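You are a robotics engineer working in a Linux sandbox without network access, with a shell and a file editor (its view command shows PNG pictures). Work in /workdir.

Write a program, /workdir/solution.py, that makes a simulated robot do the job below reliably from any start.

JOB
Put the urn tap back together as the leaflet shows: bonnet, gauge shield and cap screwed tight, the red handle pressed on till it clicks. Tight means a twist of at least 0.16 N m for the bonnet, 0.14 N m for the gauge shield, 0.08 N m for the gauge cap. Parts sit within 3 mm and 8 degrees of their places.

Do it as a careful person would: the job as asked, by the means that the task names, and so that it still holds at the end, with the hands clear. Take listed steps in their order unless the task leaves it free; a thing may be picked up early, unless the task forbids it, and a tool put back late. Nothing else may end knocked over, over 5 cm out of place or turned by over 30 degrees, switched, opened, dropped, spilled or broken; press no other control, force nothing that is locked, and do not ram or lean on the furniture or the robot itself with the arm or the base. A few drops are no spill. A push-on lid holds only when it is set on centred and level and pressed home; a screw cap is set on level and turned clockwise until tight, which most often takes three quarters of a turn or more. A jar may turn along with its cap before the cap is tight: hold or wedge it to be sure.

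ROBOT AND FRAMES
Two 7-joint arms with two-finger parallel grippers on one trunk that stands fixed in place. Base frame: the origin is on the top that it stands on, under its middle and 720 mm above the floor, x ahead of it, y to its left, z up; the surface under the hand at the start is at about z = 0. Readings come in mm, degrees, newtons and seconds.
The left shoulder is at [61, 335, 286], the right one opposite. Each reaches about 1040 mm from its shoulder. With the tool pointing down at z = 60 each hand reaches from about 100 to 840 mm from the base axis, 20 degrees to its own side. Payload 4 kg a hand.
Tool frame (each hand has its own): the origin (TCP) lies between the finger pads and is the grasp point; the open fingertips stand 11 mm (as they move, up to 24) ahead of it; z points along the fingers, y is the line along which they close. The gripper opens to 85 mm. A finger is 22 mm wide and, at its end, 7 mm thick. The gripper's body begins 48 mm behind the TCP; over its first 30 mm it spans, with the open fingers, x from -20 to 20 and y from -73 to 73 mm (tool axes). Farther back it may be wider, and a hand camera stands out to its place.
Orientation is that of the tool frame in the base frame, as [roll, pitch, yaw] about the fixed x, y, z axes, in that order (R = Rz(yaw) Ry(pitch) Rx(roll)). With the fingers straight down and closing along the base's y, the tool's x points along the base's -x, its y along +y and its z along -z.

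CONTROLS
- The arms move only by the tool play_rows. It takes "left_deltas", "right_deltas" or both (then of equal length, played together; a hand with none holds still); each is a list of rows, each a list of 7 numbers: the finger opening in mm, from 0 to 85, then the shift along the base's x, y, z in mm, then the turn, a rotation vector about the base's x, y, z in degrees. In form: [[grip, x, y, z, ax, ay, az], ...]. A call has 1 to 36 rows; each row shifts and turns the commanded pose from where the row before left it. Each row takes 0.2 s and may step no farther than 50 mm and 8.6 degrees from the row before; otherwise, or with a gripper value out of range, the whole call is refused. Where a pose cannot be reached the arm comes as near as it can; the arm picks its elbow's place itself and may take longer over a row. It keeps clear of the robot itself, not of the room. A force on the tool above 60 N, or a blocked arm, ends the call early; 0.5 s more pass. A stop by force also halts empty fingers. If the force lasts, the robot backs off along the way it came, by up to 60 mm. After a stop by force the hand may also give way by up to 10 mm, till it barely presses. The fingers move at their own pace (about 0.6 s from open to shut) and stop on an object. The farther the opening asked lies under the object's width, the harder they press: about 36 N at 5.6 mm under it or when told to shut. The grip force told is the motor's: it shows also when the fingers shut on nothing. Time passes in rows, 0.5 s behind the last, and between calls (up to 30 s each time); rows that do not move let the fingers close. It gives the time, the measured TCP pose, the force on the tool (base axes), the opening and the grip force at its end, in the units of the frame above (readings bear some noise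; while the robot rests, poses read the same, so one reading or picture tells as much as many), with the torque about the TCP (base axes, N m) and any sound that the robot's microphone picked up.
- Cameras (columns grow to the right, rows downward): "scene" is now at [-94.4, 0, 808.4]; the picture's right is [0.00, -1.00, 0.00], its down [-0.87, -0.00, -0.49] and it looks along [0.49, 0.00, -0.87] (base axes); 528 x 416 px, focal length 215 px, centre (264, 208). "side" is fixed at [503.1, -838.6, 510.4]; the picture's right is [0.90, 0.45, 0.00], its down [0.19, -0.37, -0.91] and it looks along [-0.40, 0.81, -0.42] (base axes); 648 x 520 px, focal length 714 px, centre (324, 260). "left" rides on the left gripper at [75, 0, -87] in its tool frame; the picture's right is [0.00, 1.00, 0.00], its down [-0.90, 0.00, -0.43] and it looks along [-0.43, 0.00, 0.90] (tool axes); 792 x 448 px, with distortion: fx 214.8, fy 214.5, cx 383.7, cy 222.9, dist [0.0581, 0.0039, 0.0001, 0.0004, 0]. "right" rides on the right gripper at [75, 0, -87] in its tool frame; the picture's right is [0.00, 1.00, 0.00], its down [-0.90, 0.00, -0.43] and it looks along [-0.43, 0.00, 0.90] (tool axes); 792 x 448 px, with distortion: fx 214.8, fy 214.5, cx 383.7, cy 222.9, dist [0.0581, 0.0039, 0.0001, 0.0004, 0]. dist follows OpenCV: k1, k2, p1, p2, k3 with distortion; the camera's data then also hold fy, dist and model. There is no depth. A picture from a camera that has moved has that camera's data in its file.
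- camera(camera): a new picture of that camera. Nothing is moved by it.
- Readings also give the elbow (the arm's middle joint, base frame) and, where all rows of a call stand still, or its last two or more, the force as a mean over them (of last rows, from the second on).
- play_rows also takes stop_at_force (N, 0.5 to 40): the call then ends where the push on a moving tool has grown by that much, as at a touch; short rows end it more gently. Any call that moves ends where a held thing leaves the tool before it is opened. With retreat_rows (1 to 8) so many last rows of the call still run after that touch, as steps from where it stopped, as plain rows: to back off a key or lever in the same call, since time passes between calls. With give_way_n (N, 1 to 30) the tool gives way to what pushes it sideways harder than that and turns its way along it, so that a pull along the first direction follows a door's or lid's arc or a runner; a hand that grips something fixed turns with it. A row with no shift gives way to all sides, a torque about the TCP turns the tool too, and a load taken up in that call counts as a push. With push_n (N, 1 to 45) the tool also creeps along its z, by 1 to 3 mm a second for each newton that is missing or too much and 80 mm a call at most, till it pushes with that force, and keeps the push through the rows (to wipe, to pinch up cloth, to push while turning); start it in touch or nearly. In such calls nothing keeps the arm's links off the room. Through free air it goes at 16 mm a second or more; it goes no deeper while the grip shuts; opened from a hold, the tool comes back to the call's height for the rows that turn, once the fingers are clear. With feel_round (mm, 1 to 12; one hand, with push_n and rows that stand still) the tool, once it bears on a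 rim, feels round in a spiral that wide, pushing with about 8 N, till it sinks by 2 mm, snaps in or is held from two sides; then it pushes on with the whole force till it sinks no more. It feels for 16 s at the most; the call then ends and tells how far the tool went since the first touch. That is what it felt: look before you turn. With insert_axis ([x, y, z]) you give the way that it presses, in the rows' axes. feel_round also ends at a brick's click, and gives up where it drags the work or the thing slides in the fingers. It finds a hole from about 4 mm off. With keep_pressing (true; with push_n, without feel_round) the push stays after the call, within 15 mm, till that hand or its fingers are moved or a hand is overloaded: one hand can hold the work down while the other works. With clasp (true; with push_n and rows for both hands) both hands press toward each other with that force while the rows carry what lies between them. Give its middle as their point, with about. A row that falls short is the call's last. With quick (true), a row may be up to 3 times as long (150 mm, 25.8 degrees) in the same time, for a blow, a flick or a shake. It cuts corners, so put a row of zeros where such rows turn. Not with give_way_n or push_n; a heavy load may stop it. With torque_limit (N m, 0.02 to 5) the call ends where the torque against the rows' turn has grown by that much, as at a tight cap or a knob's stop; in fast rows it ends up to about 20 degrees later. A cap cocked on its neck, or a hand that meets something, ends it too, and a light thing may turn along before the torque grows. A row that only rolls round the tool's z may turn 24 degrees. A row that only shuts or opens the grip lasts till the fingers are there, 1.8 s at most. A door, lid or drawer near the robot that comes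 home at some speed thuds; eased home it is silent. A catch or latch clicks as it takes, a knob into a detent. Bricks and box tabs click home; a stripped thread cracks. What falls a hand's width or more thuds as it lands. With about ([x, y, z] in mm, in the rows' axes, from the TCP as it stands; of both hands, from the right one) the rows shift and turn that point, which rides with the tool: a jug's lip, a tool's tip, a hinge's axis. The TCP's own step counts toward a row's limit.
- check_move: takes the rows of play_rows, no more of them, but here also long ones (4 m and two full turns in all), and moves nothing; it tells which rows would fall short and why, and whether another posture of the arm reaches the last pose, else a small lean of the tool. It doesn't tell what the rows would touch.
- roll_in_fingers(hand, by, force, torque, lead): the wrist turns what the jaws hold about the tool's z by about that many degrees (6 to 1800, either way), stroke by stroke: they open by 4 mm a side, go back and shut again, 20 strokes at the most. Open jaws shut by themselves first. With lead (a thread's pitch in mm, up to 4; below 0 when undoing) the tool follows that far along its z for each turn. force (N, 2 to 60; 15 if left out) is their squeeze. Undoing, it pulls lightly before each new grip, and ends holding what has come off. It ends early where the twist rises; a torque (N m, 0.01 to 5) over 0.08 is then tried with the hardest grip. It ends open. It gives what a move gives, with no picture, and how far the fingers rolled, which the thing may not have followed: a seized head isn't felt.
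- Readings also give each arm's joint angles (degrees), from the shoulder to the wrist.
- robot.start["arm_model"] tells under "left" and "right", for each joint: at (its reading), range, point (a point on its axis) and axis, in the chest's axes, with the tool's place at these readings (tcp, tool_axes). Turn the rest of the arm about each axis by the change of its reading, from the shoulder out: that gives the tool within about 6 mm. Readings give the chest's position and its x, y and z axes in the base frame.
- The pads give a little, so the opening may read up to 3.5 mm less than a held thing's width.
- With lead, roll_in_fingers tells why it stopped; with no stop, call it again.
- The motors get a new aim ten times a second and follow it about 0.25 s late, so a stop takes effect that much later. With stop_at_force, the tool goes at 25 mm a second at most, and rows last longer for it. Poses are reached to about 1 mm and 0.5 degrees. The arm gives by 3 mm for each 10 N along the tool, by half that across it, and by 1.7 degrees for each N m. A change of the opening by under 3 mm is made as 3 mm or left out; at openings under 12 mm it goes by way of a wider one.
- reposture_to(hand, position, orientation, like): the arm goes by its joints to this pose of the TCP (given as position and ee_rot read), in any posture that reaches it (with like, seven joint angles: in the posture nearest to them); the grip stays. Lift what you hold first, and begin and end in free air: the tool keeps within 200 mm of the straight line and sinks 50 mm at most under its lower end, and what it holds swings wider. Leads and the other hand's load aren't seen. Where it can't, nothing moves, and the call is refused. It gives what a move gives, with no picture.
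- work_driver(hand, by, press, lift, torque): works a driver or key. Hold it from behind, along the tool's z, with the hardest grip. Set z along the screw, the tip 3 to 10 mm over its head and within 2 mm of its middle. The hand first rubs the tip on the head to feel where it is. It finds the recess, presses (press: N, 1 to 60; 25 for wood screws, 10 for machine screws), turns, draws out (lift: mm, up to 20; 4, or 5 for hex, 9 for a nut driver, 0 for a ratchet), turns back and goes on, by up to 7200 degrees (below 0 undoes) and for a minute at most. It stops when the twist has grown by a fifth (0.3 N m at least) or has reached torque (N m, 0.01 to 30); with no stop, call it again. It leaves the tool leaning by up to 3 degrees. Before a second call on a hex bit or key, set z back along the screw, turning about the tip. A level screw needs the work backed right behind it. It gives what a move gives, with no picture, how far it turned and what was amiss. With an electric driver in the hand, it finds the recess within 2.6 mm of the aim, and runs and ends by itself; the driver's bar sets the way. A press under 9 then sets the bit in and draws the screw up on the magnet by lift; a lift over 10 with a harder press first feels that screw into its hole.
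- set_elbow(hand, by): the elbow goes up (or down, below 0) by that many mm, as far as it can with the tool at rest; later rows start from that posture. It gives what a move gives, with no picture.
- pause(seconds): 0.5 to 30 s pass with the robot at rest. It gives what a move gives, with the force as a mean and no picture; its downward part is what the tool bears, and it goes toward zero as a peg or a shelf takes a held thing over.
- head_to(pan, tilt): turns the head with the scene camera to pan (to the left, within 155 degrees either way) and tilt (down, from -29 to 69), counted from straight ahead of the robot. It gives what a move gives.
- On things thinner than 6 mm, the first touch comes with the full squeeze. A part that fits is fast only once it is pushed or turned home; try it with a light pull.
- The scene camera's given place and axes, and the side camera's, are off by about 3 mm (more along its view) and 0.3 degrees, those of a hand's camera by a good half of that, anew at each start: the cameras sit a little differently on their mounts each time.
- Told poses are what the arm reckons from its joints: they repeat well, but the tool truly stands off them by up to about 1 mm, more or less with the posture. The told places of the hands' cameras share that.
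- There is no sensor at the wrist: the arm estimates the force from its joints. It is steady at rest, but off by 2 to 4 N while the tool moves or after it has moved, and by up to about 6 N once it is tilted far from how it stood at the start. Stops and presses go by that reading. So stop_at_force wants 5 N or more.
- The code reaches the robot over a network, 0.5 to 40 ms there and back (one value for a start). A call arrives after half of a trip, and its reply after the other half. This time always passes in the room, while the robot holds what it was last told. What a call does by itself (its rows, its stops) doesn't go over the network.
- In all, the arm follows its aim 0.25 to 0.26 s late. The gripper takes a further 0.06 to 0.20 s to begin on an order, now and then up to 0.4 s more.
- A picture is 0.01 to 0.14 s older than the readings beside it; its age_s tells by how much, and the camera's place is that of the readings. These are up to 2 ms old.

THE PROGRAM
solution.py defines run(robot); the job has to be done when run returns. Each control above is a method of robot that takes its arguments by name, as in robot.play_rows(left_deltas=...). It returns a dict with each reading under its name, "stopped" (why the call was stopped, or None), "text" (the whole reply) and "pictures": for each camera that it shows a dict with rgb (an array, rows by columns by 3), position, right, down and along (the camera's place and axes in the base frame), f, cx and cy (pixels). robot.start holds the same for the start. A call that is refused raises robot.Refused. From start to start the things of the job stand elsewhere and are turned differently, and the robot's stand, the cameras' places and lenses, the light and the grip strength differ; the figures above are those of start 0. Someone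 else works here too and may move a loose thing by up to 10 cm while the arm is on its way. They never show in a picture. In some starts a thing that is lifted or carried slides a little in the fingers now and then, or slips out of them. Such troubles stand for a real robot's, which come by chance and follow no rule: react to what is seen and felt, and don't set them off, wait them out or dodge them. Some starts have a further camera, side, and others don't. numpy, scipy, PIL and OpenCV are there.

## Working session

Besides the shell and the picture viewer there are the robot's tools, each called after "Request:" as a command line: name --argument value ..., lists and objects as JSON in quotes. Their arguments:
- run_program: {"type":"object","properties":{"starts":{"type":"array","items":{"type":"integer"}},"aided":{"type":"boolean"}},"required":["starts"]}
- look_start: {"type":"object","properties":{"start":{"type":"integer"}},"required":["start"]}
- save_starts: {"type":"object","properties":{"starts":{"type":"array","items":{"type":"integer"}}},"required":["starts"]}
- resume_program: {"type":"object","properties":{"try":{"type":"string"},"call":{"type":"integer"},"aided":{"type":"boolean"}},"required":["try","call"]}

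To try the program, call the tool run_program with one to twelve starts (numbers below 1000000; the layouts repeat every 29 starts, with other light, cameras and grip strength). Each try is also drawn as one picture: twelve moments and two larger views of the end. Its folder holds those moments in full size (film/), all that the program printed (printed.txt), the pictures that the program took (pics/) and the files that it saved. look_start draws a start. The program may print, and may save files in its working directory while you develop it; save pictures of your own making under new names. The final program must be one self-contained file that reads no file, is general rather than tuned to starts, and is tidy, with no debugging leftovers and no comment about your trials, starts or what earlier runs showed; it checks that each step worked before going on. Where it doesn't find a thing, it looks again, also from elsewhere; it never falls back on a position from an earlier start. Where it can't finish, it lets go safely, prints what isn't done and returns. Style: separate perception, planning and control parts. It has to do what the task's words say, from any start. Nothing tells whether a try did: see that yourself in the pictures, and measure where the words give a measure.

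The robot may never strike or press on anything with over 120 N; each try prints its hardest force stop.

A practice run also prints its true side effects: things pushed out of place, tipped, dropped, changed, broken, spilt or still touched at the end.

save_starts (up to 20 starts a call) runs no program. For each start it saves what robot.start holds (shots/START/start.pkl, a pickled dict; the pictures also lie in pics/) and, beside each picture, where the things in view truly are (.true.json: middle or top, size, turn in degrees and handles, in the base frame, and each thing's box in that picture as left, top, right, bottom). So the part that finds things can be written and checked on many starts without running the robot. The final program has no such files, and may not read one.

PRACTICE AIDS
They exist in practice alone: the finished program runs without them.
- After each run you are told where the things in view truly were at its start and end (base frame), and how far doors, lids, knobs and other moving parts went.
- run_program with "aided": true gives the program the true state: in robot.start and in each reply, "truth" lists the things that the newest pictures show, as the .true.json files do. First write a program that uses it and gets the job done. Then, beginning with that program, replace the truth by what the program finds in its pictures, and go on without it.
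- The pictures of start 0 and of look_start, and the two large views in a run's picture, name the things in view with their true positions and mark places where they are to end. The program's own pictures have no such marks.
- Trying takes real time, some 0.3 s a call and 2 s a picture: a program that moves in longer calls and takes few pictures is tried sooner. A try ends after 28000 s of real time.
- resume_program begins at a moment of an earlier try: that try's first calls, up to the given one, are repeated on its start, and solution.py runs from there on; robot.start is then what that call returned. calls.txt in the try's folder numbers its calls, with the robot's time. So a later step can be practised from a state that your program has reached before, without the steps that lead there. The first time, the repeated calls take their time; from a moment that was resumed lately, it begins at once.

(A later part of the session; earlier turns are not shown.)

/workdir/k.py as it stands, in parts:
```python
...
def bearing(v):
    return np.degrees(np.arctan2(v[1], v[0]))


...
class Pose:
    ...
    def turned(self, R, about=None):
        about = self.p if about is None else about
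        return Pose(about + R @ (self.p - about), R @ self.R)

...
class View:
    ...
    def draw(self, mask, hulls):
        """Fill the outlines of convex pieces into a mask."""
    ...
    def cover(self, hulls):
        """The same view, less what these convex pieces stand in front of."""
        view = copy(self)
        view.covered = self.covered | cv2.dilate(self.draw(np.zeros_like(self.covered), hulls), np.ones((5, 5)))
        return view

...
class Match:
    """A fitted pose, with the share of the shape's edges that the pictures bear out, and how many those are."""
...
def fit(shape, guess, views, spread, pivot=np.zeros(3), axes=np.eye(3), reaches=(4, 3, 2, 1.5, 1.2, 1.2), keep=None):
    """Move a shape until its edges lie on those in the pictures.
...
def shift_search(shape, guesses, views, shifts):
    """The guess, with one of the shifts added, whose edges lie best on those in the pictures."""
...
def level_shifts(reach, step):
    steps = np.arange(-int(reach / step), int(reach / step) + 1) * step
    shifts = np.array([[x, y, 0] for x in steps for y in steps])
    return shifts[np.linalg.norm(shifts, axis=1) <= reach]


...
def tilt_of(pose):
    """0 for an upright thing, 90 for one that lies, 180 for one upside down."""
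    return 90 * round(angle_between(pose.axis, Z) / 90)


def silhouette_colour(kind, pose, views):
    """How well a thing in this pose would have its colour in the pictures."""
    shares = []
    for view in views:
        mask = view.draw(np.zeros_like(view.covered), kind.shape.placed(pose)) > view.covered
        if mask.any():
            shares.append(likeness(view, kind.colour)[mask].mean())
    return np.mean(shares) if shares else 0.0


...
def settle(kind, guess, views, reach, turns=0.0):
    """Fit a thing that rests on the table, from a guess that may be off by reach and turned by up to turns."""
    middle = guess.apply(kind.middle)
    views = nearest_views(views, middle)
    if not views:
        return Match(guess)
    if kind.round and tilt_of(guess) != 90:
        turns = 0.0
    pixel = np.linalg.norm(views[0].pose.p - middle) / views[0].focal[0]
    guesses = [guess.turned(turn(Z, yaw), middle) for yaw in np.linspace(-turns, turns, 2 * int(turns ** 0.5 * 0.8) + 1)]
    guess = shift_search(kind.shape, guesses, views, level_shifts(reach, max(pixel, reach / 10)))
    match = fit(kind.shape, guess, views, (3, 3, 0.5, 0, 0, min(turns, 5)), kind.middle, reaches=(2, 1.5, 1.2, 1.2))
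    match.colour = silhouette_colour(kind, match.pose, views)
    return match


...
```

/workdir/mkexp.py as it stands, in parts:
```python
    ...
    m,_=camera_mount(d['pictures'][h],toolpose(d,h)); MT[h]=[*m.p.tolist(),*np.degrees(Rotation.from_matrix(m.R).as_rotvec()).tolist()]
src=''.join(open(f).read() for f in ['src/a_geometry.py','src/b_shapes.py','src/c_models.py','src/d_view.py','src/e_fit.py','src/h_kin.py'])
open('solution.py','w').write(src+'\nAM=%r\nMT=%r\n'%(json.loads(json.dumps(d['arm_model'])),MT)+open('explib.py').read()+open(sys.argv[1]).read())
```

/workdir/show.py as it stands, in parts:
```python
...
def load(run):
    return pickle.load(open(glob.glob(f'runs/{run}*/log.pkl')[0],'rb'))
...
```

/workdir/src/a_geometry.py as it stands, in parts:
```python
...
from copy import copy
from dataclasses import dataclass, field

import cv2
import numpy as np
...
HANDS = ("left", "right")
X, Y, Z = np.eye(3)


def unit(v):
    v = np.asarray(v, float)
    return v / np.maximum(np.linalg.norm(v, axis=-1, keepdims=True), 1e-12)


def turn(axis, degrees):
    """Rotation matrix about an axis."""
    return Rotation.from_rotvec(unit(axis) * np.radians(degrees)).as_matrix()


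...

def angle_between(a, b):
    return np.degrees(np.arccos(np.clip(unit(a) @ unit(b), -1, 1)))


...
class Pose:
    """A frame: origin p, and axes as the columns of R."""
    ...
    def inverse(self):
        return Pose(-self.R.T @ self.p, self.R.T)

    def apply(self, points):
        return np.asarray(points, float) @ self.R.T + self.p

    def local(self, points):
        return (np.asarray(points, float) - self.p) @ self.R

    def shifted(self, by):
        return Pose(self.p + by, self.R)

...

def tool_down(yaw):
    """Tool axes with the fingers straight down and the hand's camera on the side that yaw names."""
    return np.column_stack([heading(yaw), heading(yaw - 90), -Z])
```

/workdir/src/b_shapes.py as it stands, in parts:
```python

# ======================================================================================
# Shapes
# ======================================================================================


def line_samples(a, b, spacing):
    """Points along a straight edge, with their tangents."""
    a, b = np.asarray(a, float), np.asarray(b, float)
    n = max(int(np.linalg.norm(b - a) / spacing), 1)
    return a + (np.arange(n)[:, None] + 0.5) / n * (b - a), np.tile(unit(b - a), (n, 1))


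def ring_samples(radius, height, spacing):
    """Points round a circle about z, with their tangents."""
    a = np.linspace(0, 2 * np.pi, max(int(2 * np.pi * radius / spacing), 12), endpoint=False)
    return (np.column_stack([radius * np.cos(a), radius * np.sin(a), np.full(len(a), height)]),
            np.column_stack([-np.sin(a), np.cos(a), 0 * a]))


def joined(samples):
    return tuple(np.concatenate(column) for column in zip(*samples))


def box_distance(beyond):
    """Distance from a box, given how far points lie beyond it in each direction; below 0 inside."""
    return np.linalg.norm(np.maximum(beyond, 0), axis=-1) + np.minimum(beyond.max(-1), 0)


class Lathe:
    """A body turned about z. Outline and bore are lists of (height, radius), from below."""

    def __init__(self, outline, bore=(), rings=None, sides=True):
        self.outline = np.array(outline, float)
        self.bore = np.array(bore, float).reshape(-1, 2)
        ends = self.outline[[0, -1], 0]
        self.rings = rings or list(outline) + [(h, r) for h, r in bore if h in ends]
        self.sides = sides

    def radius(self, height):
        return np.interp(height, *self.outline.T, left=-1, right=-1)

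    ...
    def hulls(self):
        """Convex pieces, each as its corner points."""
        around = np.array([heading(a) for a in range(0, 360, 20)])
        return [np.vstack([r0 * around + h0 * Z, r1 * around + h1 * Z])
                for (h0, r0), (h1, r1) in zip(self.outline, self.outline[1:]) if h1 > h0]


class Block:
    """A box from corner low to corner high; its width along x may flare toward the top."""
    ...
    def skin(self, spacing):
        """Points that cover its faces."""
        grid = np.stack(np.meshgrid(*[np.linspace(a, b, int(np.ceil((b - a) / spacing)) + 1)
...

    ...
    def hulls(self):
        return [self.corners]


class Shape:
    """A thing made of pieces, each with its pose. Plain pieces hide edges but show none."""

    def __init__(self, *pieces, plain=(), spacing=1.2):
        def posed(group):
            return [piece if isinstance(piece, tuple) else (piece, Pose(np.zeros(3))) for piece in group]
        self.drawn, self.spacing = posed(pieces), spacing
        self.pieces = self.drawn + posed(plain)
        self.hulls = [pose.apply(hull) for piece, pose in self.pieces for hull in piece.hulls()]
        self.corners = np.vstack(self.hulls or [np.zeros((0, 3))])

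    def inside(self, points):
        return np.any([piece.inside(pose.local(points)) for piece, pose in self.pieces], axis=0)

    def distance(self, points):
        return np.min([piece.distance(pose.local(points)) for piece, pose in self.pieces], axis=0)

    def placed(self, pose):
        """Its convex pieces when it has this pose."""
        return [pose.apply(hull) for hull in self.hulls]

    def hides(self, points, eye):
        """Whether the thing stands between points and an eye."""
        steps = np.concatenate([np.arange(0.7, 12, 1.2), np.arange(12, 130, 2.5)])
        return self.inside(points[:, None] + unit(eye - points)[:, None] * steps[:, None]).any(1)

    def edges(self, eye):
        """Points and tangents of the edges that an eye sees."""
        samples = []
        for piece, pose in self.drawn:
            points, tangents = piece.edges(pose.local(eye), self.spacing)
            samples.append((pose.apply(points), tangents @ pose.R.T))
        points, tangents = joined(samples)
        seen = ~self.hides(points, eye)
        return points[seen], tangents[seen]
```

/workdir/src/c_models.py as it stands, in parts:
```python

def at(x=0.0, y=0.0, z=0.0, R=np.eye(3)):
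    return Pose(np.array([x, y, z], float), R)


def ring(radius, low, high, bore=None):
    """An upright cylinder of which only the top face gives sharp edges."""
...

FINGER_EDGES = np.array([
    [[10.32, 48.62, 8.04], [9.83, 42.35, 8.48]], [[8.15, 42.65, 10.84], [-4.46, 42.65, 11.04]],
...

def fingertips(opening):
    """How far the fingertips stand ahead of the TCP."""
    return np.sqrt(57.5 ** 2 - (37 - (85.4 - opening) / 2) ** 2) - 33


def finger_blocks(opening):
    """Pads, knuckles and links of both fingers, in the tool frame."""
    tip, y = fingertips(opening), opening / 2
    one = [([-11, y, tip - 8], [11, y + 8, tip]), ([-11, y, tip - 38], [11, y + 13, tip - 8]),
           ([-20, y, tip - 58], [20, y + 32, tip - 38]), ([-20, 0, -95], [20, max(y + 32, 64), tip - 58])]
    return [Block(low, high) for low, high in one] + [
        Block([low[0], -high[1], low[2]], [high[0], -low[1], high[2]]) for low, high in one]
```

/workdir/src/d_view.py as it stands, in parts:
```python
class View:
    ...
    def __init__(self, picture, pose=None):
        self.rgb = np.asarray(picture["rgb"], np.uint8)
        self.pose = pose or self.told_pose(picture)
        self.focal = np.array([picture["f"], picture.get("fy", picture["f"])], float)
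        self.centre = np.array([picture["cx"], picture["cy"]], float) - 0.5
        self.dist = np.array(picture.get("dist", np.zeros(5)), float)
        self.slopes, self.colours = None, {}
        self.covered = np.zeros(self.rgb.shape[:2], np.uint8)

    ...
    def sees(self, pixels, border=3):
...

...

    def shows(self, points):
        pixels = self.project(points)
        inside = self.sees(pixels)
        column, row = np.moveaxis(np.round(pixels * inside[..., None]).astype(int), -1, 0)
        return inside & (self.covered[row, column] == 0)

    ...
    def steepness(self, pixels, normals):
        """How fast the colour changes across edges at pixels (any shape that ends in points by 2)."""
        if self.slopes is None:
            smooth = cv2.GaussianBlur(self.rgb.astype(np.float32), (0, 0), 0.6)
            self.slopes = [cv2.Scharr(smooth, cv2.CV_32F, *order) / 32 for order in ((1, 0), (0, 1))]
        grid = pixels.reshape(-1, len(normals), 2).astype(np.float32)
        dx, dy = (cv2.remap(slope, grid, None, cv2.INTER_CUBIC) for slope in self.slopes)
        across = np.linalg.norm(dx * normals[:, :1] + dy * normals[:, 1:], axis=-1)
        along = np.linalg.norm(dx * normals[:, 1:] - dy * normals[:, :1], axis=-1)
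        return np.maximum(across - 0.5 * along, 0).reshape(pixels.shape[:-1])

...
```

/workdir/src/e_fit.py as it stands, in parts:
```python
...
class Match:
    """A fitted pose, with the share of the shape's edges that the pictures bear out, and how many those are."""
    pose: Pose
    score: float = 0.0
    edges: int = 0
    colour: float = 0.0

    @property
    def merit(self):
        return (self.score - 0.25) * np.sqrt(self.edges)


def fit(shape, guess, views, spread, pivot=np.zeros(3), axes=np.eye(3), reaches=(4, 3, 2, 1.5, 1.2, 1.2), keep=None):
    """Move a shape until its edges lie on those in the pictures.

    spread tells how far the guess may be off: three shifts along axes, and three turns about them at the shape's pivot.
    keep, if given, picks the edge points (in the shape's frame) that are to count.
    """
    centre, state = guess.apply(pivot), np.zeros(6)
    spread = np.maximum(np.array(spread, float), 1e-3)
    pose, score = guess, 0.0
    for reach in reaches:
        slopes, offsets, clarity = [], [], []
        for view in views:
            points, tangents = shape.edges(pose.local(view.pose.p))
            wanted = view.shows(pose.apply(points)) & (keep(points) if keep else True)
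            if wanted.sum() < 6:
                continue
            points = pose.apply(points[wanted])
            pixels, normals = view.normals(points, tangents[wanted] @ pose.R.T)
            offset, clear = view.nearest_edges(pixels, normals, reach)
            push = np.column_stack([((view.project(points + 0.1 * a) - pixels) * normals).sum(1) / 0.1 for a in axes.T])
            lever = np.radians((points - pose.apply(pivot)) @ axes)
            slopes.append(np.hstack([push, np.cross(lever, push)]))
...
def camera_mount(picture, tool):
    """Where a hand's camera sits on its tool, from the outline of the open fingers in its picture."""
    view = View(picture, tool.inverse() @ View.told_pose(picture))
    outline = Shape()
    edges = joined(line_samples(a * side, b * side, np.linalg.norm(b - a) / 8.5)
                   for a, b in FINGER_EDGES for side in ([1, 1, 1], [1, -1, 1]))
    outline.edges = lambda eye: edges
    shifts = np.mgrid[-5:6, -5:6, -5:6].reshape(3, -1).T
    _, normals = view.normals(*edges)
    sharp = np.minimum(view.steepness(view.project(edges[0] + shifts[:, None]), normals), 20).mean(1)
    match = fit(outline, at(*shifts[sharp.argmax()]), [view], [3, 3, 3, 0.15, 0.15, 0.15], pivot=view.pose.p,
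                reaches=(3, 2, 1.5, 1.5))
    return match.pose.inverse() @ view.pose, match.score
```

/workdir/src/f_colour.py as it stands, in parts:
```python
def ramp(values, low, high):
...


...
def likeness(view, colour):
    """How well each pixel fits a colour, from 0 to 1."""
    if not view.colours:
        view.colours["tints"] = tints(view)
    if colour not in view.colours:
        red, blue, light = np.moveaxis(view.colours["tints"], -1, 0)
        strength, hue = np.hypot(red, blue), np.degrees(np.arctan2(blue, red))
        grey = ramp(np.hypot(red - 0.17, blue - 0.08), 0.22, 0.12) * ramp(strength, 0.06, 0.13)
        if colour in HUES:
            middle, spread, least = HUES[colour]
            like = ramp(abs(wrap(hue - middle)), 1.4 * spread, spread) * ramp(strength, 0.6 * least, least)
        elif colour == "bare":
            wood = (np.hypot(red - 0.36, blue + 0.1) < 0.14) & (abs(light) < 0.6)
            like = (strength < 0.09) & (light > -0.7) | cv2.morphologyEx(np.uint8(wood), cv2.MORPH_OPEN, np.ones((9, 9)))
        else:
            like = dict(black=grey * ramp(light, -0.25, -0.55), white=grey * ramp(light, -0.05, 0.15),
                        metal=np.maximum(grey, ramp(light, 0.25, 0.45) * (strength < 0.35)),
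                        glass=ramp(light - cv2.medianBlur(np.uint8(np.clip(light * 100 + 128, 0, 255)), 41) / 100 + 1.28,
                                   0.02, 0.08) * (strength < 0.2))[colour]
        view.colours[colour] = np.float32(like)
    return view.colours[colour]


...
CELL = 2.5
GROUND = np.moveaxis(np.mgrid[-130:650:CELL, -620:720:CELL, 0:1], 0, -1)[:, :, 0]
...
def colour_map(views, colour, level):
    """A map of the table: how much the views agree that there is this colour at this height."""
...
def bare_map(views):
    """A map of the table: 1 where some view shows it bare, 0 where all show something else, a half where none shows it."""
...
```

```bash
cd /workdir && for r in 013 019 020 021 022; do echo == $r; cat runs/${r}_start0/printed.txt | sed -E "s/q \[[^]]*\]//; s/M \[[^]]*\]//" | grep -vE "^go err|^\{" | tail -n 22 | cut -c1-200 | grep -E "bottom|held|onto|tap|stop|roll"; done
```

```text
== 013
by (0, 0, -3) {'stop_at_force': 8} | t 156.7 [265.8  22.3 104.4] F [-1.5  0.1  0.8]  w 40.0 32.0   
bottom [ 0.7  0.1 70.9]
by (0, 0, -3) {'stop_at_force': 8} | t 157.9 [265.3  22.7 102.9] F [-4.1  1.3  6.8]  w 40.0 31.9   
bottom [ 0.3 -0.5 69.4]
by (0, 0, -3) {'stop_at_force': 8} | t 159.0 [265.2  22.7 102.9] F [-3.4  2.9 13.8]  w 40.0 31.8   
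bottom [ 0.3 -0.6 69.4]
bottom [-0.2 -1.1 69.2]
bottom [-0.9 -1.3 68.7]
bottom [-1.5 -1.  68.5]
bottom [-1.6 -0.2 68.6]
bottom [-1.4  0.6 68.4]
bottom [-0.9  1.  68.2]
bottom [-0.1  0.9 68. ]
bottom [ 0.1  0.2 67.5]
== 019
by (0, 0, -9) {'stop_at_force': 5} | t 338.2 [429.6 365.7  87.8] F [-1.   0.8  2. ]  w 23.0 36.3  stopped in row 9 (left hand): the force on the tool changed  
  bottom [429.3 379.7  -0.4] [ 0.  -0.1 57.3]
   held shield [  0.7   0.  100.7] was [  0.7   0.  100.5] axis [ -0.1  -0.  -57.3] 0.32
   held shield [  0.7  -0.  100.7] was [  0.7   0.  100.7] axis [ -0.1  -0.  -57.3] 0.32
   tap [265.2  23.3  -0.1] [ -0.   -0.1 -90.5] 0.58
   onto tube [69.2  1.9 74. ] [ 72.7   0.  173.9] 0.65
   part bottom from goal [-0.  -0.6  3. ]
by (0, 0, -10) {'stop_at_force': 5} | t 361.4 [265.2 -48.8 267.6] F [-1.5  0.9  0.9]  w 23.0 36.1   
by (0, 0, -70) {'stop_at_force': 5} | t 364.8 [264.7 -48.8 198. ] F [0.8 0.4 1. ]  w 23.0 35.6   
bottom [72.9  0.1 97.2]
by (0, 0, -4) {'stop_at_force': 5} | t 366.0 [264.8 -48.5 193.9] F [ 0.  -0.1  1.2]  w 23.0 36.3   
bottom [72.6  0.2 93.1]
by (0, 0, -4) {'stop_at_force': 5} | t 367.2 [264.9 -48.5 190.4] F [ 0.  -0.4  2.7]  w 23.0 35.4   
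bottom [72.6  0.3 89.6]
by (0, 0, -4) {'stop_at_force': 5} | t 368.3 [264.8 -48.4 190.3] F [-0.2  0.   1.7]  w 23.0 35.4  stopped in row 3 (left hand): the force on the tool changed  
bottom [72.5  0.2 89.5]
== 020
by (0, 0, 0) {'push_n': 10, 'feel_round': 3} | t 375.0 [264.8 -47.3 188.2] F [ 0.7 -0.5  0.6]  w 23.0 35.9  stopped in row 1 (left hand): it sank and bears again, or is {'the left tool went since the 
by (0, 0, 0) {'push_n': 8, 'torque_limit': 0.25} | t 379.0 [262.2 -44.3 187.6] F [-0.1 -0.2  0.6]  w 23.0 35.7  stopped in row 4 (left hand): the torque grew by the amount  
roll | t 425.2 [265.2 -44.8 184.5] F [0.5 0.3 0.2]  w 35.3 0.1   {'fingers rolled': '540.0', 'strokes': '5'}
roll | t 467.1 [265.3 -44.9 182.4] F [-2.1  0.7 -0.2]  w 35.6 0.1  the twist at the wrist rose to the torque asked for {'fingers rolled': '412.0', 'strokes': '5'}
== 021
    held=x.take(h,'cap',(247,-179),3,290,50,0,lift=220,top=15)
    s.by(h,(0,0,lift),4); return s.inhand(h,name,held)
== 022
   held cap [-0.1  0.  27. ] was [ 0.   0.  27.6] axis [ -0.2  -0.  -57.3] 0.97
   held cap [-0.3  0.  27.3] was [-0.1  0.  27. ] axis [ -0.3  -0.  -57.3] 0.89
   tap [265.7  23.4  -0.3] [ -0.   -0.1 -90.6] 0.48
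   onto shield [67.9  0.6 82.1] [ 67.2   0.1 178.1] 0.74
   part bottom from goal [0.1 0.1 2.7]
by (0, 0, -10) {'stop_at_force': 6} | t 491.3 [264.6 -44.5 203.9] F [ 0.  -0.1  2.3]  w 31.3 36.1  stopped in row 8 (left hand): the force on the tool changed  
bottom [ 67.8  -0.2 176.8]
roll | t 514.4 [264.9 -45.  202.3] F [-0.8  0.1  0.1]  w 47.2 0.0   {'fingers rolled': '360.0', 'strokes': '3'}
roll | t 547.4 [264.9 -44.9 200.9] F [-0.5  0.4  1.2]  w 47.2 0.0   {'fingers rolled': '360.0', 'strokes': '3'}
roll | t 580.1 [264.7 -44.7 199.4] F [-1.4  0.8  0.1]  w 47.2 0.0   {'fingers rolled': '360.0', 'strokes': '3'}
roll | t 602.3 [264.7 -44.4 198.9] F [-0.8 -0.5  0.1]  w 47.2 0.1  the twist at the wrist rose to the torque asked for {'fingers rolled': '2.0', 'strokes': '2'}
roll | t 614.0 [264.7 -44.2 198.4] F [-0.1 -1.  -0.3]  w 47.2 0.1  the twist at the wrist rose to the torque asked for {'fingers rolled': '0.0', 'strokes': '2'}
```

```bash
cd /workdir && python3 - <<'E'
s=open('src/a_geometry.py').read()
s=s.replace("from dataclasses import dataclass, field\n","from dataclasses import dataclass, field\nfrom itertools import islice, product\n")
s=s.replace("X, Y, Z = np.eye(3)\n","X, Y, Z = np.eye(3)\nLEVEL = X + Y\n")
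s=s.replace('''def angle_between''','''def level_distance(a, b):
    return np.linalg.norm((a - b) * LEVEL, axis=-1)


def angle_between''')
s=s.replace('''    @property
    def axis(self):''','''    def at_height(self, z):
        return Pose(self.p * LEVEL + z * Z, self.R)

    def backed(self, by):
        """The pose drawn back along its own z."""
        return self.shifted(-by * self.axis)

    @property
    def axis(self):''')
s=s.replace('''def tool_down(yaw):''','''def at(x=0.0, y=0.0, z=0.0, R=np.eye(3)):
    return Pose(np.array([x, y, z], float), R)


def tool_down(yaw):''')
open('src/a_geometry.py','w').write(s)

s=open('src/b_shapes.py').read()
i=s.index('class Shape:')
s=s[:i]+'''class Shape:
    """A thing made of pieces, each with its pose. Plain pieces hide edges but show none."""

    def __init__(self, *pieces, plain=(), spacing=1.2):
        def posed(group):
            return [piece if isinstance(piece, tuple) else (piece, at()) for piece in group]
        self.drawn, self.spacing, self.filters = posed(pieces), spacing, []
        self.pieces = self.drawn + posed(plain)
        self.hulls = [pose.apply(hull) for piece, pose in self.pieces for hull in piece.hulls()]
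        self.corners = np.vstack(self.hulls)

    def inside(self, points):
        return np.any([piece.inside(pose.local(points)) for piece, pose in self.pieces], axis=0)

    def distance(self, points):
        return np.min([piece.distance(pose.local(points)) for piece, pose in self.pieces], axis=0)

    def placed(self, pose):
        """Its convex pieces when it has this pose."""
        return [pose.apply(hull) for hull in self.hulls]

    def hides(self, points, eye):
        """Whether the thing stands between points and an eye."""
        steps = np.concatenate([np.arange(0.7, 12, 1.2), np.arange(12, 130, 2.5)])
        return self.inside(points[:, None] + unit(eye - points)[:, None] * steps[:, None]).any(1)

    def only(self, wanted):
        """The same shape, showing only the edge points for which wanted(points, eye) holds."""
        shape = copy(self)
        shape.filters = self.filters + [wanted]
        return shape

    def behind(self, other, pose):
        """The same shape, less the edges that another one hides, whose pose is given in this one's frame."""
        return self.only(lambda points, eye: ~other.hides(pose.local(points), pose.local(eye)))

    def edges(self, eye):
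        """Points and tangents of the edges that an eye sees."""
        samples = []
        for piece, pose in self.drawn:
            points, tangents = piece.edges(pose.local(eye), self.spacing)
            samples.append((pose.apply(points), tangents @ pose.R.T))
        points, tangents = joined(samples)
        for wanted in self.filters + [lambda points, eye: ~self.hides(points, eye)]:
            kept = wanted(points, eye)
            points, tangents = points[kept], tangents[kept]
        return points, tangents
'''
open('src/b_shapes.py','w').write(s)

s=open('src/c_models.py').read()
fe=s[s.index('FINGER_EDGES'):s.index('def fingertips')]
s='''

# ======================================================================================
# Models of the tap, its parts and the robot
# ======================================================================================


def ring(radius, low, high, bore=None):
    """An upright cylinder of which only the top face gives sharp edges."""
    return Lathe([(low, radius), (high, radius)], [(high - 26, bore), (high, bore)] if bore else (),
                 rings=[(high, r) for r in (radius, bore) if r], sides=False)


@dataclass
class Kind:
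    """What is known of a thing beforehand. Its frame has the origin in the middle of its underside."""
    label: str
    shape: Shape
    colour: str
    grip: float = 0.0  # the fingertips' height on it when it is taken from straight above
    waist: float = 0.0  # the height at which it is taken in any other way
    squeeze: float = 0.0  # the opening to ask for
    dip: float = 0.0  # how far its axis slopes when it lies
    two_ended: bool = False  # either end may be up
    level: float = 99.0  # its colour is looked for no higher than this

    def __post_init__(self):
        corners = self.shape.corners
        self.height = corners[:, 2].max()
        self.middle = self.height / 2 * Z
        self.round = all(isinstance(piece, Lathe) for piece, _ in self.shape.pieces)
        self.long = np.ptp(corners, axis=0).max() > 45

    @property
    def girth(self):
        return 2 * float(self.shape.pieces[0][0].radius(self.waist))

    @property
    def width(self):
        """Across it where it is taken from straight above."""
        return self.girth if self.round else 2 * self.shape.pieces[1][0].high[1]

    def resting(self, tilt, place=(0, 0), yaw=0.0):
        """Its pose on the table, upright (0), lying (90) or upside down (180), with its middle over a place."""
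        R = turn(Z, yaw) @ turn(Y, tilt + self.dip * (tilt == 90)) @ turn(Z, 90 * (tilt == 90))
        return Pose(np.array([*(place[:2] - (R @ self.middle)[:2]), -(self.shape.corners @ R[2]).min()]), R)


WIDE_RIM, NARROW_RIM, NARROW_X = 72.0, 90.0, 67.9  # the tap's frame stands under its wide socket, x along the pipe

TAP = Kind("tap body", Shape(
    Block([-33.9, -33.4, 0], [135, 33.4, 6.5]), Block([106.5, -19.5, 7], [117.3, 19.5, 71.5]),
    ring(15.3, 40, WIDE_RIM, 12.1), (ring(11.9, 40, NARROW_RIM, 8.1), at(NARROW_X)),
    *[(ring(4.7, 6, 12), at(x, y)) for x in (-24.1, 126.8) for y in (-25, 25)],
    plain=[(Lathe([(0, 11), (105, 11)]), at(z=48, R=turn(Y, 90))), Block([96, -16, 32], [106, 16, 64]),
           Lathe([(18, 8), (40, 8)])], spacing=2.0), "navy", level=6)
BLOCK = Kind("draining block", Shape(Block([-50, -20, 0], [50, 20, 18]), (ring(4.2, 6, 18), at(-25)),
                                     (ring(7.5, 6, 18), at(25)), spacing=2.0), "white")
TUBE_IN_BLOCK = at(25, 0, 4)

PARTS = dict(
    bonnet=Kind("bonnet", Shape(Lathe(
        [(0, 20.2), (23, 20.3), (41.5, 14)], [(0, 16.5), (14, 16.5), (28, 4.6), (41.5, 4.6)],
        rings=[(0, 20.2), (0, 16.5), (41.5, 14), (41.5, 4.6)])), "black", grip=8, waist=14, squeeze=30),
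    cap=Kind("gauge cap", Shape(Lathe(
        [(0, 15.7), (13.5, 15.7), (15, 14.2)], [(0, 12.8), (11, 12.8)], rings=[(0, 15.7), (0, 12.8), (15, 14.2)])),
        "yellow", grip=3, waist=9),
    cup=Kind("seat cup", Shape(Lathe([(0, 8.5), (3, 10.6), (22, 10.6)], [(6, 5.2), (22, 5.2)])),
             "blue", grip=14, waist=16, squeeze=16),
    handle=Kind("tap handle", Shape(Lathe([(0, 10), (16.2, 10)], [(0, 5), (12, 5)]),
                                    Block([-6.9, -4.7, 16.2], [6.9, 4.7, 49.4], 3.7)), "red", grip=20, waist=12, dip=8.7),
    seal=Kind("gauge seal", Shape(Lathe([(0, 7), (8, 7)], [(0, 3), (8, 3)]), spacing=0.8),
              "orange", grip=4, waist=6, squeeze=8, two_ended=True),
    stem=Kind("valve stem", Shape(Lathe(
        [(0, 3.1), (2, 4), (14, 4), (14, 7.9), (17.3, 7.9), (17.3, 4), (50.7, 4), (52.5, 3.1)],
        rings=[(0, 3.1), (14, 7.9), (17.3, 7.9), (17.3, 4), (52.3, 3.3)])), "green", grip=30, waist=38, dip=6.7, level=12),
    tube=Kind("sight tube", Shape(Lathe([(0, 7), (100, 7)], [(0, 5.3), (100, 5.3)])),
              "glass", grip=76, waist=85, squeeze=10, two_ended=True),
    shield=Kind("gauge shield", Shape(Lathe(
        [(0, 15.8), (14, 15.8), (14, 11.8), (96, 11.8)], [(0, 12.5), (14, 12.5), (14, 8.5), (96, 8.5)])),
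        "metal", grip=76, waist=81, dip=2.8),
    spring=Kind("valve spring", Shape(Lathe([(0, 7.2), (16, 7.2)], [(0, 5.3), (16, 5.3)])),
                "metal", grip=4, waist=10, squeeze=8, two_ended=True),
)


@dataclass(frozen=True)
class Step:
    """One picture of the leaflet: a part, its place along the pipe, and the heights of its underside on its way in."""
    part: str
    x: float
    meets: float  # where it first has to fit into or over something
    rests: float  # where it is let go, or its thread begins
    home: float  # where it ends
    over: str = ""  # the part that it has to fit first; otherwise that is the socket
    centred: float = 0.0  # where it has to be over the socket's middle, if that differs
    torque: float = 0.0  # the twist that it is screwed down with, N m
    clicks: bool = False


STEPS = (Step("cup", 0, WIDE_RIM, 58.5, 57.5),
         Step("stem", 0, 79.5, 66, 65.5, over="cup"),
         Step("spring", 0, 118, 85, 83, over="stem"),
         Step("bonnet", 0, 80.5, 69.5, 64.3, over="stem", centred=73, torque=0.3),
         Step("handle", 0, 118, 109, 106, over="stem", clicks=True),
         Step("seal", NARROW_X, NARROW_RIM, 86.3, 66),
         Step("tube", NARROW_X, NARROW_RIM, 74.3, 74),
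         Step("shield", NARROW_X, 160, 88, 82, over="tube", centred=94, torque=0.3),
         Step("cap", NARROW_X, 178, 177, 172, over="shield", torque=0.2))

MAST = Shape(Lathe([(0, 50), (45, 50)]), Lathe([(45, 38), (85, 38)]), Block([-105, -27, 85], [77, 27, 105]),
             (Lathe([(0, 18), (660, 18)]), at(z=105, R=turn(Y, -14))))
ARM_FOOT = Shape(Lathe([(0, 48), (290, 48)]))

CAMERA_OFFSET, PAD_HALF = 75.0, 11.0  # along the tool's x
HAND_BODY = np.vstack(
    [block.skin(14) for block in (Block([20, -17, -116], [99, 17, -78]), Block([-64, -25, -119], [-38, 25, -76]),
                                  Block([-45, -48, -174], [79, 48, -141]))]
    + [ring_samples(44 if z > -170 else 54, z, 22)[0] for z in range(-95, -370, -22)])
'''+fe+'''def fingertips(opening):
    """How far the fingertips stand ahead of the TCP."""
    return np.sqrt(57.5 ** 2 - (37 - (85.4 - opening) / 2) ** 2) - 33


def finger_blocks(opening):
    """Pads, knuckles and links of both fingers, in the tool frame."""
    tip, y = fingertips(opening), opening / 2
    one = [([-PAD_HALF, y, tip - 8], [PAD_HALF, y + 8, tip]), ([-PAD_HALF, y, tip - 38], [PAD_HALF, y + 13, tip - 8]),
           ([-20, y, tip - 58], [20, y + 32, tip - 38]), ([-20, 0, -95], [20, max(y + 32, 64), tip - 58])]
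    return [Block(low, high) for low, high in one] + [
        Block([low[0], -high[1], low[2]], [high[0], -low[1], high[2]]) for low, high in one]


def hand_points(opening, load=None):
    """Points all over a hand and what it holds, in the tool frame."""
    points = [HAND_BODY] + [block.skin(8 if block.high[0] < 20 else 14) for block in finger_blocks(opening)]
    if load:
        points.append(load.pose.apply(load.kind.shape.corners[::2]))
    return np.vstack(points)


@dataclass
class Load:
    """A part in a hand: its pose in the tool frame, and the pictures that show it there."""
    name: str
    pose: Pose
    views: list = field(default_factory=list)

    @property
    def kind(self):
        return PARTS[self.name]


class Trouble(Exception):
    """Something did not go as planned."""
'''
open('src/c_models.py','w').write(s)

s=open('src/d_view.py').read()
s='''

# ======================================================================================
# Perception
# ======================================================================================

'''+s
s=s.replace("self.slopes, self.colours = None, {}","self.cache = {}")
s=s.replace('''        if self.slopes is None:
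            smooth = cv2.GaussianBlur(self.rgb.astype(np.float32), (0, 0), 0.6)
            self.slopes = [''','''        if "slopes" not in self.cache:
            smooth = cv2.GaussianBlur(self.rgb.astype(np.float32), (0, 0), 0.6)
            self.cache["slopes"] = [''').replace("for slope in self.slopes)",'for slope in self.cache["slopes"])')
s=s.replace('''    def shows(self, points):''','''    def seen_from(self, pose):
        """The whole picture, with the camera's pose given in another frame."""
        view = copy(self)
        view.pose, view.covered = pose, np.zeros_like(self.covered)
        return view

    def shows(self, points):''')
open('src/d_view.py','w').write(s.rstrip()+'\n')

s=open('src/e_fit.py').read()
s=s.replace(", keep=None):","):").replace("    keep, if given, picks the edge points (in the shape's frame) that are to count.\n","").replace(" & (keep(points) if keep else True)","")
s=s.replace('''    outline = Shape()
    edges =''','''    edges =''').replace('''    outline.edges = lambda eye: edges
''','''    outline = SimpleNamespace(edges=lambda eye: edges)
''').replace("return match.pose.inverse() @ view.pose, match.score","return match.pose.inverse() @ view.pose")
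s=s.replace('''    """A fitted pose, with the share of the shape's edges that the pictures bear out, and how many those are."""
    pose: Pose
    score: float = 0.0
    edges: int = 0
    colour: float = 0.0

    @property
    def merit(self):
        return (self.score - 0.25) * np.sqrt(self.edges)
''','''    """A fitted pose, and how well the pictures bear it out."""
    pose: Pose
    score: float = 0.0  # the share of the shape's edges that are seen
    edges: int = 0  # how many edge points were looked for
    colour: float = 0.0  # the share of its silhouette that has its colour
    footprint: float = 0.0  # how well its patch on the table's map stands out
''')
open('src/e_fit.py','w').write('\n'+s.lstrip('\n').join(['\n','']))
s=open('src/a_geometry.py').read().replace("from itertools import islice, product\n","from itertools import islice, product\nfrom types import SimpleNamespace\n"); open('src/a_geometry.py','w').write(s)
s=open('src/f_colour.py').read().replace('view.colours','view.cache').replace('if not view.cache:','if "tints" not in view.cache:')
open('src/f_colour.py','w').write(s)
E
ls runs/025_start9/pics | head -20; python3 - <<'E'
import pickle
L=pickle.load(open('/workdir/runs/025_start9/log.pkl','rb'))
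print({k:(v if not hasattr(v,'shape') else v.shape) for k,v in L['log'][0]['pic'].items()})
print(L['log'][0]['read'].keys())
E
```

```text
000_left.json
000_left.png
000_right.json
000_right.png
000_scene.json
000_scene.png
000_side.json
000_side.png
012_left.json
012_left.png
014_left.json
014_left.png
017_left.json
017_left.png
019_left.json
019_left.png
022_right.json
022_right.png
024_right.json
024_right.png
{'position': (3,), 'right': (3,), 'down': (3,), 'along': (3,), 'f': 214.8, 'cx': 383.7, 'cy': 222.9, 'fy': 214.5, 'dist': (5,), 'model': 'radial', 'age_s': 0.085, 'rgb': (448, 792, 3)}
dict_keys(['stopped', 'text', 't', 'left_position', 'left_ee_rot', 'left_wrist_force', 'left_moment', 'left_width', 'left_grasp_force', 'left_joint angles', 'left_elbow', 'right_position', 'right_ee_rot', 'right_wrist_force', 'right_moment', 'right_width', 'right_grasp_force', 'right_joint angles', 'right_elbow', 'chest position', 'chest axes', 'head pan, tilt'])
```

```bash
cd /workdir && python3 - <<'E'
s=open('src/f_colour.py').read()
s=s.replace("metal=np.maximum(grey, ramp(light, 0.25, 0.45) * (strength < 0.35)),","metal=np.maximum(grey * ramp(light, -1.0, -0.5), ramp(light, 0.25, 0.45) * (strength < 0.35)),")
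open('src/f_colour.py','w').write(s)
E
cat > src/g_find.py <<'E'


def tilt_of(pose):
    """0 for an upright thing, 90 for one that lies, 180 for one upside down."""
    return 90 * round(angle_between(pose.axis, Z) / 90)


def yaw_of(pose):
    return bearing(pose.axis if tilt_of(pose) == 90 else pose.R[:, 0])


def postures(kind):
    """The ways in which a thing can rest on the table: its tilt, and whether it is turned end for end."""
    if kind is TAP or kind is BLOCK:
        return [(0, 0)] + [(0, 180)] * (kind is BLOCK)
    return [(0, 0), (90, 0)] + [(90, 180), (180, 0)] * (not kind.two_ended)


def silhouette_colour(kind, pose, views):
    """How well a thing in this pose would have its colour in the pictures."""
    shares = []
    for view in views:
        mask = view.draw(np.zeros_like(view.covered), kind.shape.placed(pose)) > view.covered
        if mask.any():
            shares.append(likeness(view, kind.colour)[mask].mean())
    return np.mean(shares) if shares else 0.0


def footprint_peaks(kind, tilt, views, bare, count=4):
    """Places and yaws where a patch of a thing's colour, as large as its footprint, has bare table round it."""
    def mean_over(mask, values):
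        return cv2.filter2D(values, -1, np.float32(mask / mask.sum()), borderType=cv2.BORDER_CONSTANT)

    corners = kind.resting(tilt).apply(kind.shape.corners)
    patch = colour_map(views, kind.colour, min(kind.level, 0.7 * corners[:, 2].max()))
    outline = cv2.convexHull(np.float32(corners[:, :2]))[:, 0]
    reach = int(np.hypot(*outline.T).max() / CELL) + 8
    responses, yaws = [], [0] if kind.round and tilt != 90 else np.arange(0, 360 if kind is TAP else 180, 10)
    for yaw in yaws:
        inside = np.zeros((2 * reach + 1,) * 2, np.uint8)
        cells = outline @ turn(Z, yaw)[:2, :2].T / CELL + reach
        cv2.fillConvexPoly(inside, np.int32(cells[:, ::-1] * 8), 1, shift=3)
        near, far = (cv2.dilate(inside, np.ones((n, n))) for n in (7, 13))
        contrast = mean_over(inside, patch) - mean_over(near - inside, patch)
        responses.append(contrast * (0.1 + mean_over(far - near, bare) ** 2))
    response, which, peaks = np.max(responses, 0), np.argmax(responses, 0), []
    least = max(0.06, 0.3 * response.max())
    while len(peaks) < count and response.max() > least:
        cell = np.unravel_index(response.argmax(), response.shape)
        peaks.append((GROUND[cell], yaws[which[cell]], response[cell]))
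        response[level_distance(GROUND, GROUND[cell]) < min(reach * CELL, 60)] = 0
    return peaks


def nearest_views(views, place, count=3):
    seeing = [view for view in views if view.shows(place[None])[0]]
    return sorted(seeing, key=lambda view: np.linalg.norm(view.pose.p - place))[:count]


def settle(kind, guess, views, reach, turns):
    """Fit a thing that rests on the table, from a guess that may be off by reach and turned by up to turns."""
    middle = guess.apply(kind.middle)
    views = nearest_views(views, middle)
    if not views:
        return Match(guess)
    if kind.round and tilt_of(guess) != 90:
        turns = 0.0
    pixel = np.linalg.norm(views[0].pose.p - middle) / views[0].focal[0]
    guesses = [guess.turned(turn(Z, yaw), middle) for yaw in np.linspace(-turns, turns, 2 * int(0.8 * turns ** 0.5) + 1)]
    guess = shift_search(kind.shape, guesses, views, level_shifts(reach, max(pixel, reach / 10)))
    match = fit(kind.shape, guess, views, (3, 3, 0.5, 0, 0, min(turns, 5)), kind.middle, reaches=(2, 1.5, 1.2, 1.2))
    match.colour = silhouette_colour(kind, match.pose, views)
    return match


def candidates(kind, views, bare):
    """Matches for a thing anywhere on the table."""
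    matches, peaks = [], {}
    for tilt, flip in postures(kind):
        if tilt not in peaks:
            peaks[tilt] = footprint_peaks(kind, tilt, views, bare)
        for place, yaw, response in peaks[tilt]:
            matches.append(settle(kind, kind.resting(tilt, place, yaw + flip), views, 8, 8 if kind.long else 30))
            matches[-1].footprint = response
    return [match for match in matches if match.convincing]


def close_match(kind, believed, views):
    """The best match near a believed pose, in whichever posture the thing may have been mistaken for that."""
    lies, matches = tilt_of(believed) == 90, []
    for tilt, flip in postures(kind):
        if (tilt == 90) == lies or not kind.long:
            guess = kind.resting(tilt, believed.apply(kind.middle), yaw_of(believed) + flip)
            matches.append(settle(kind, guess, views, 10, 8 if kind.long else 90))
            matches[-1].score += 0.03 * (angle_between(guess.axis, believed.axis) < 30)
    return max(matches, key=lambda match: match.score * match.colour ** 0.5)


ROOM_CELL, ROOM_MOST = 2 * CELL, 60.0


def clutter_distances(occupied, pale):
    """Distances from unknown things, on a grid over the table. Large pale ones are leaflets that slope up and away."""
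    occupied = ndimage.binary_opening(ndimage.binary_fill_holes(occupied), np.ones((4, 4)))
    leaflets = ndimage.binary_opening(ndimage.binary_fill_holes(ndimage.binary_closing(occupied & pale, np.ones((5, 5)))),
                                      np.ones((36, 36)))
    leaflets = ndimage.binary_dilation(leaflets, iterations=8) & occupied
    heights = np.maximum(50 * occupied, np.minimum(10 + 1.4 * CELL * np.cumsum(leaflets, 0), 280) * leaflets)
    heights = ndimage.maximum_filter(heights, 2)[::2, ::2]
    return ndimage.distance_transform_edt(np.arange(0, 345, ROOM_CELL) >= heights[..., None]) * ROOM_CELL - ROOM_CELL


class Scene:
    """What is believed to stand where."""

    def __init__(self, feet):
        self.fixed = [(MAST, at())] + [(ARM_FOOT, Pose(foot)) for foot in feet]
        self.tap = self.block = self.bare = self.clutter = None
        self.loose, self.fitted = {}, {}  # poses of the parts that are not yet in the tap, and of those that are
        self.ruled_out = []  # parts, each with a place where a close look showed something else

    def assembly(self, but=None):
        """Shapes and poses of the tap and of what is in it."""
        parts = [(PARTS[name].shape, pose) for name, pose in self.fitted.items() if name != but]
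        return [(TAP.shape, self.tap)] + parts if self.tap else []

    def things(self, but=None):
        """Shapes and poses of all that is known."""
        parts = [(PARTS[name].shape, pose) for name, pose in self.loose.items() if name != but]
        return self.fixed + self.assembly(but) + parts + [(BLOCK.shape, self.block)] * bool(self.block)

    def apart(self, views, but=None):
        """The views, less what the known things stand in front of."""
        hulls = [hull for shape, pose in self.things(but) for hull in shape.placed(pose)]
        return [view.cover(hulls) for view in views]

    def in_tap(self, shape, pose, but=None):
        """A shape less the edges that the tap and its parts hide when it has this pose."""
        for other, place in self.assembly(but):
            if other is not shape:
                shape = shape.behind(other, pose.inverse() @ place)
        return shape

    def room(self, points, but=None):
        """How far points are from the nearest thing, up to ROOM_MOST."""
        cells = np.moveaxis((points - GROUND[0, 0]) / ROOM_CELL, -1, 0)
        room = np.minimum(ndimage.map_coordinates(self.clutter, cells, order=1, mode="nearest"), ROOM_MOST)
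        for shape, pose in self.things(but):
            corners = pose.apply(shape.corners)
            near = ((points > corners.min(0) - ROOM_MOST) & (points < corners.max(0) + ROOM_MOST)).all(-1)
            if near.any():
                room[near] = np.minimum(room[near], shape.distance(pose.local(points[near])))
        return room

    def survey(self, views):
        """Find anew, in pictures of the whole table, all that is loose on it."""
        self.loose, self.block = {}, None
        self.bare = bare_map(self.apart(views))
        self.tap = self.tap or self.search(TAP, views, self.bare)
        if not self.tap:
            return
        self.block = self.search(BLOCK, views, self.bare)
        for name in PARTS:
            if name not in self.fitted:
                self.find(name, views, self.bare, self.tap.p)
        views = self.apart(views)
        self.bare = bare_map(views)
        self.clutter = clutter_distances(self.bare == 0, colour_map(views, "white", 0) > 0.3)

    def search(self, kind, views, bare, near=None):
        """The likeliest pose of a thing on the table, or None."""
        def likelihood(match):
            place = match.pose.apply(kind.middle)
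            if any(other is kind and level_distance(place, spot) < 20 for other, spot in self.ruled_out):
                return 0.0
            away = 0.0 if near is None else level_distance(place, near)
            return match.score * match.colour * match.footprint / (1 + (away / 450) ** 4)

        best = max(candidates(kind, self.apart(views), bare), key=likelihood, default=None)
        return best.pose if best and likelihood(best) > 0.02 else None

    def find(self, name, views, bare, near):
        """Search the pictures for a part; tells whether it is found."""
        self.loose.pop(name, None)
        pose = self.tube_in_block(views) if name == "tube" else None
        pose = pose or self.search(PARTS[name], views, bare, near)
        if pose:
            self.loose[name] = pose
        return bool(pose)

    def tube_in_block(self, views):
        """The tube's pose if it stands in the draining block, else None."""
        if not self.block:
            return None
        guess = self.block @ TUBE_IN_BLOCK
        shape = PARTS["tube"].shape.only(lambda points, eye: points[:, 2] > 40)
        match = fit(shape, guess, nearest_views(views, guess.p + 90 * Z), (0.6, 0.6, 0.3, 0.5, 0.5, 0), reaches=(2, 1.5, 1.2))
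        return match.pose if match.score > 0.08 else None

    def sight(self, name, views):
        """Correct a loose part's pose from close pictures, the newest last; forget it if they do not show it."""
        kind, believed = PARTS[name], self.loose[name]
        if name == "tube" and self.block and level_distance(believed.p, self.block.p) < 40:
            self.block = None
            match = settle(BLOCK, believed.inverse() and self.block_of(believed), self.apart(views, name), 6, 4)
        match = close_match(kind, believed, self.apart(views[-1:], name))
        if match.convincing:
            self.loose[name] = match.pose
        elif not self.find(name, views[-1:], bare_map(views[-1:]), believed.p):
            self.ruled_out.append((kind, believed.apply(kind.middle)))
E
```

```text
(no output)
```

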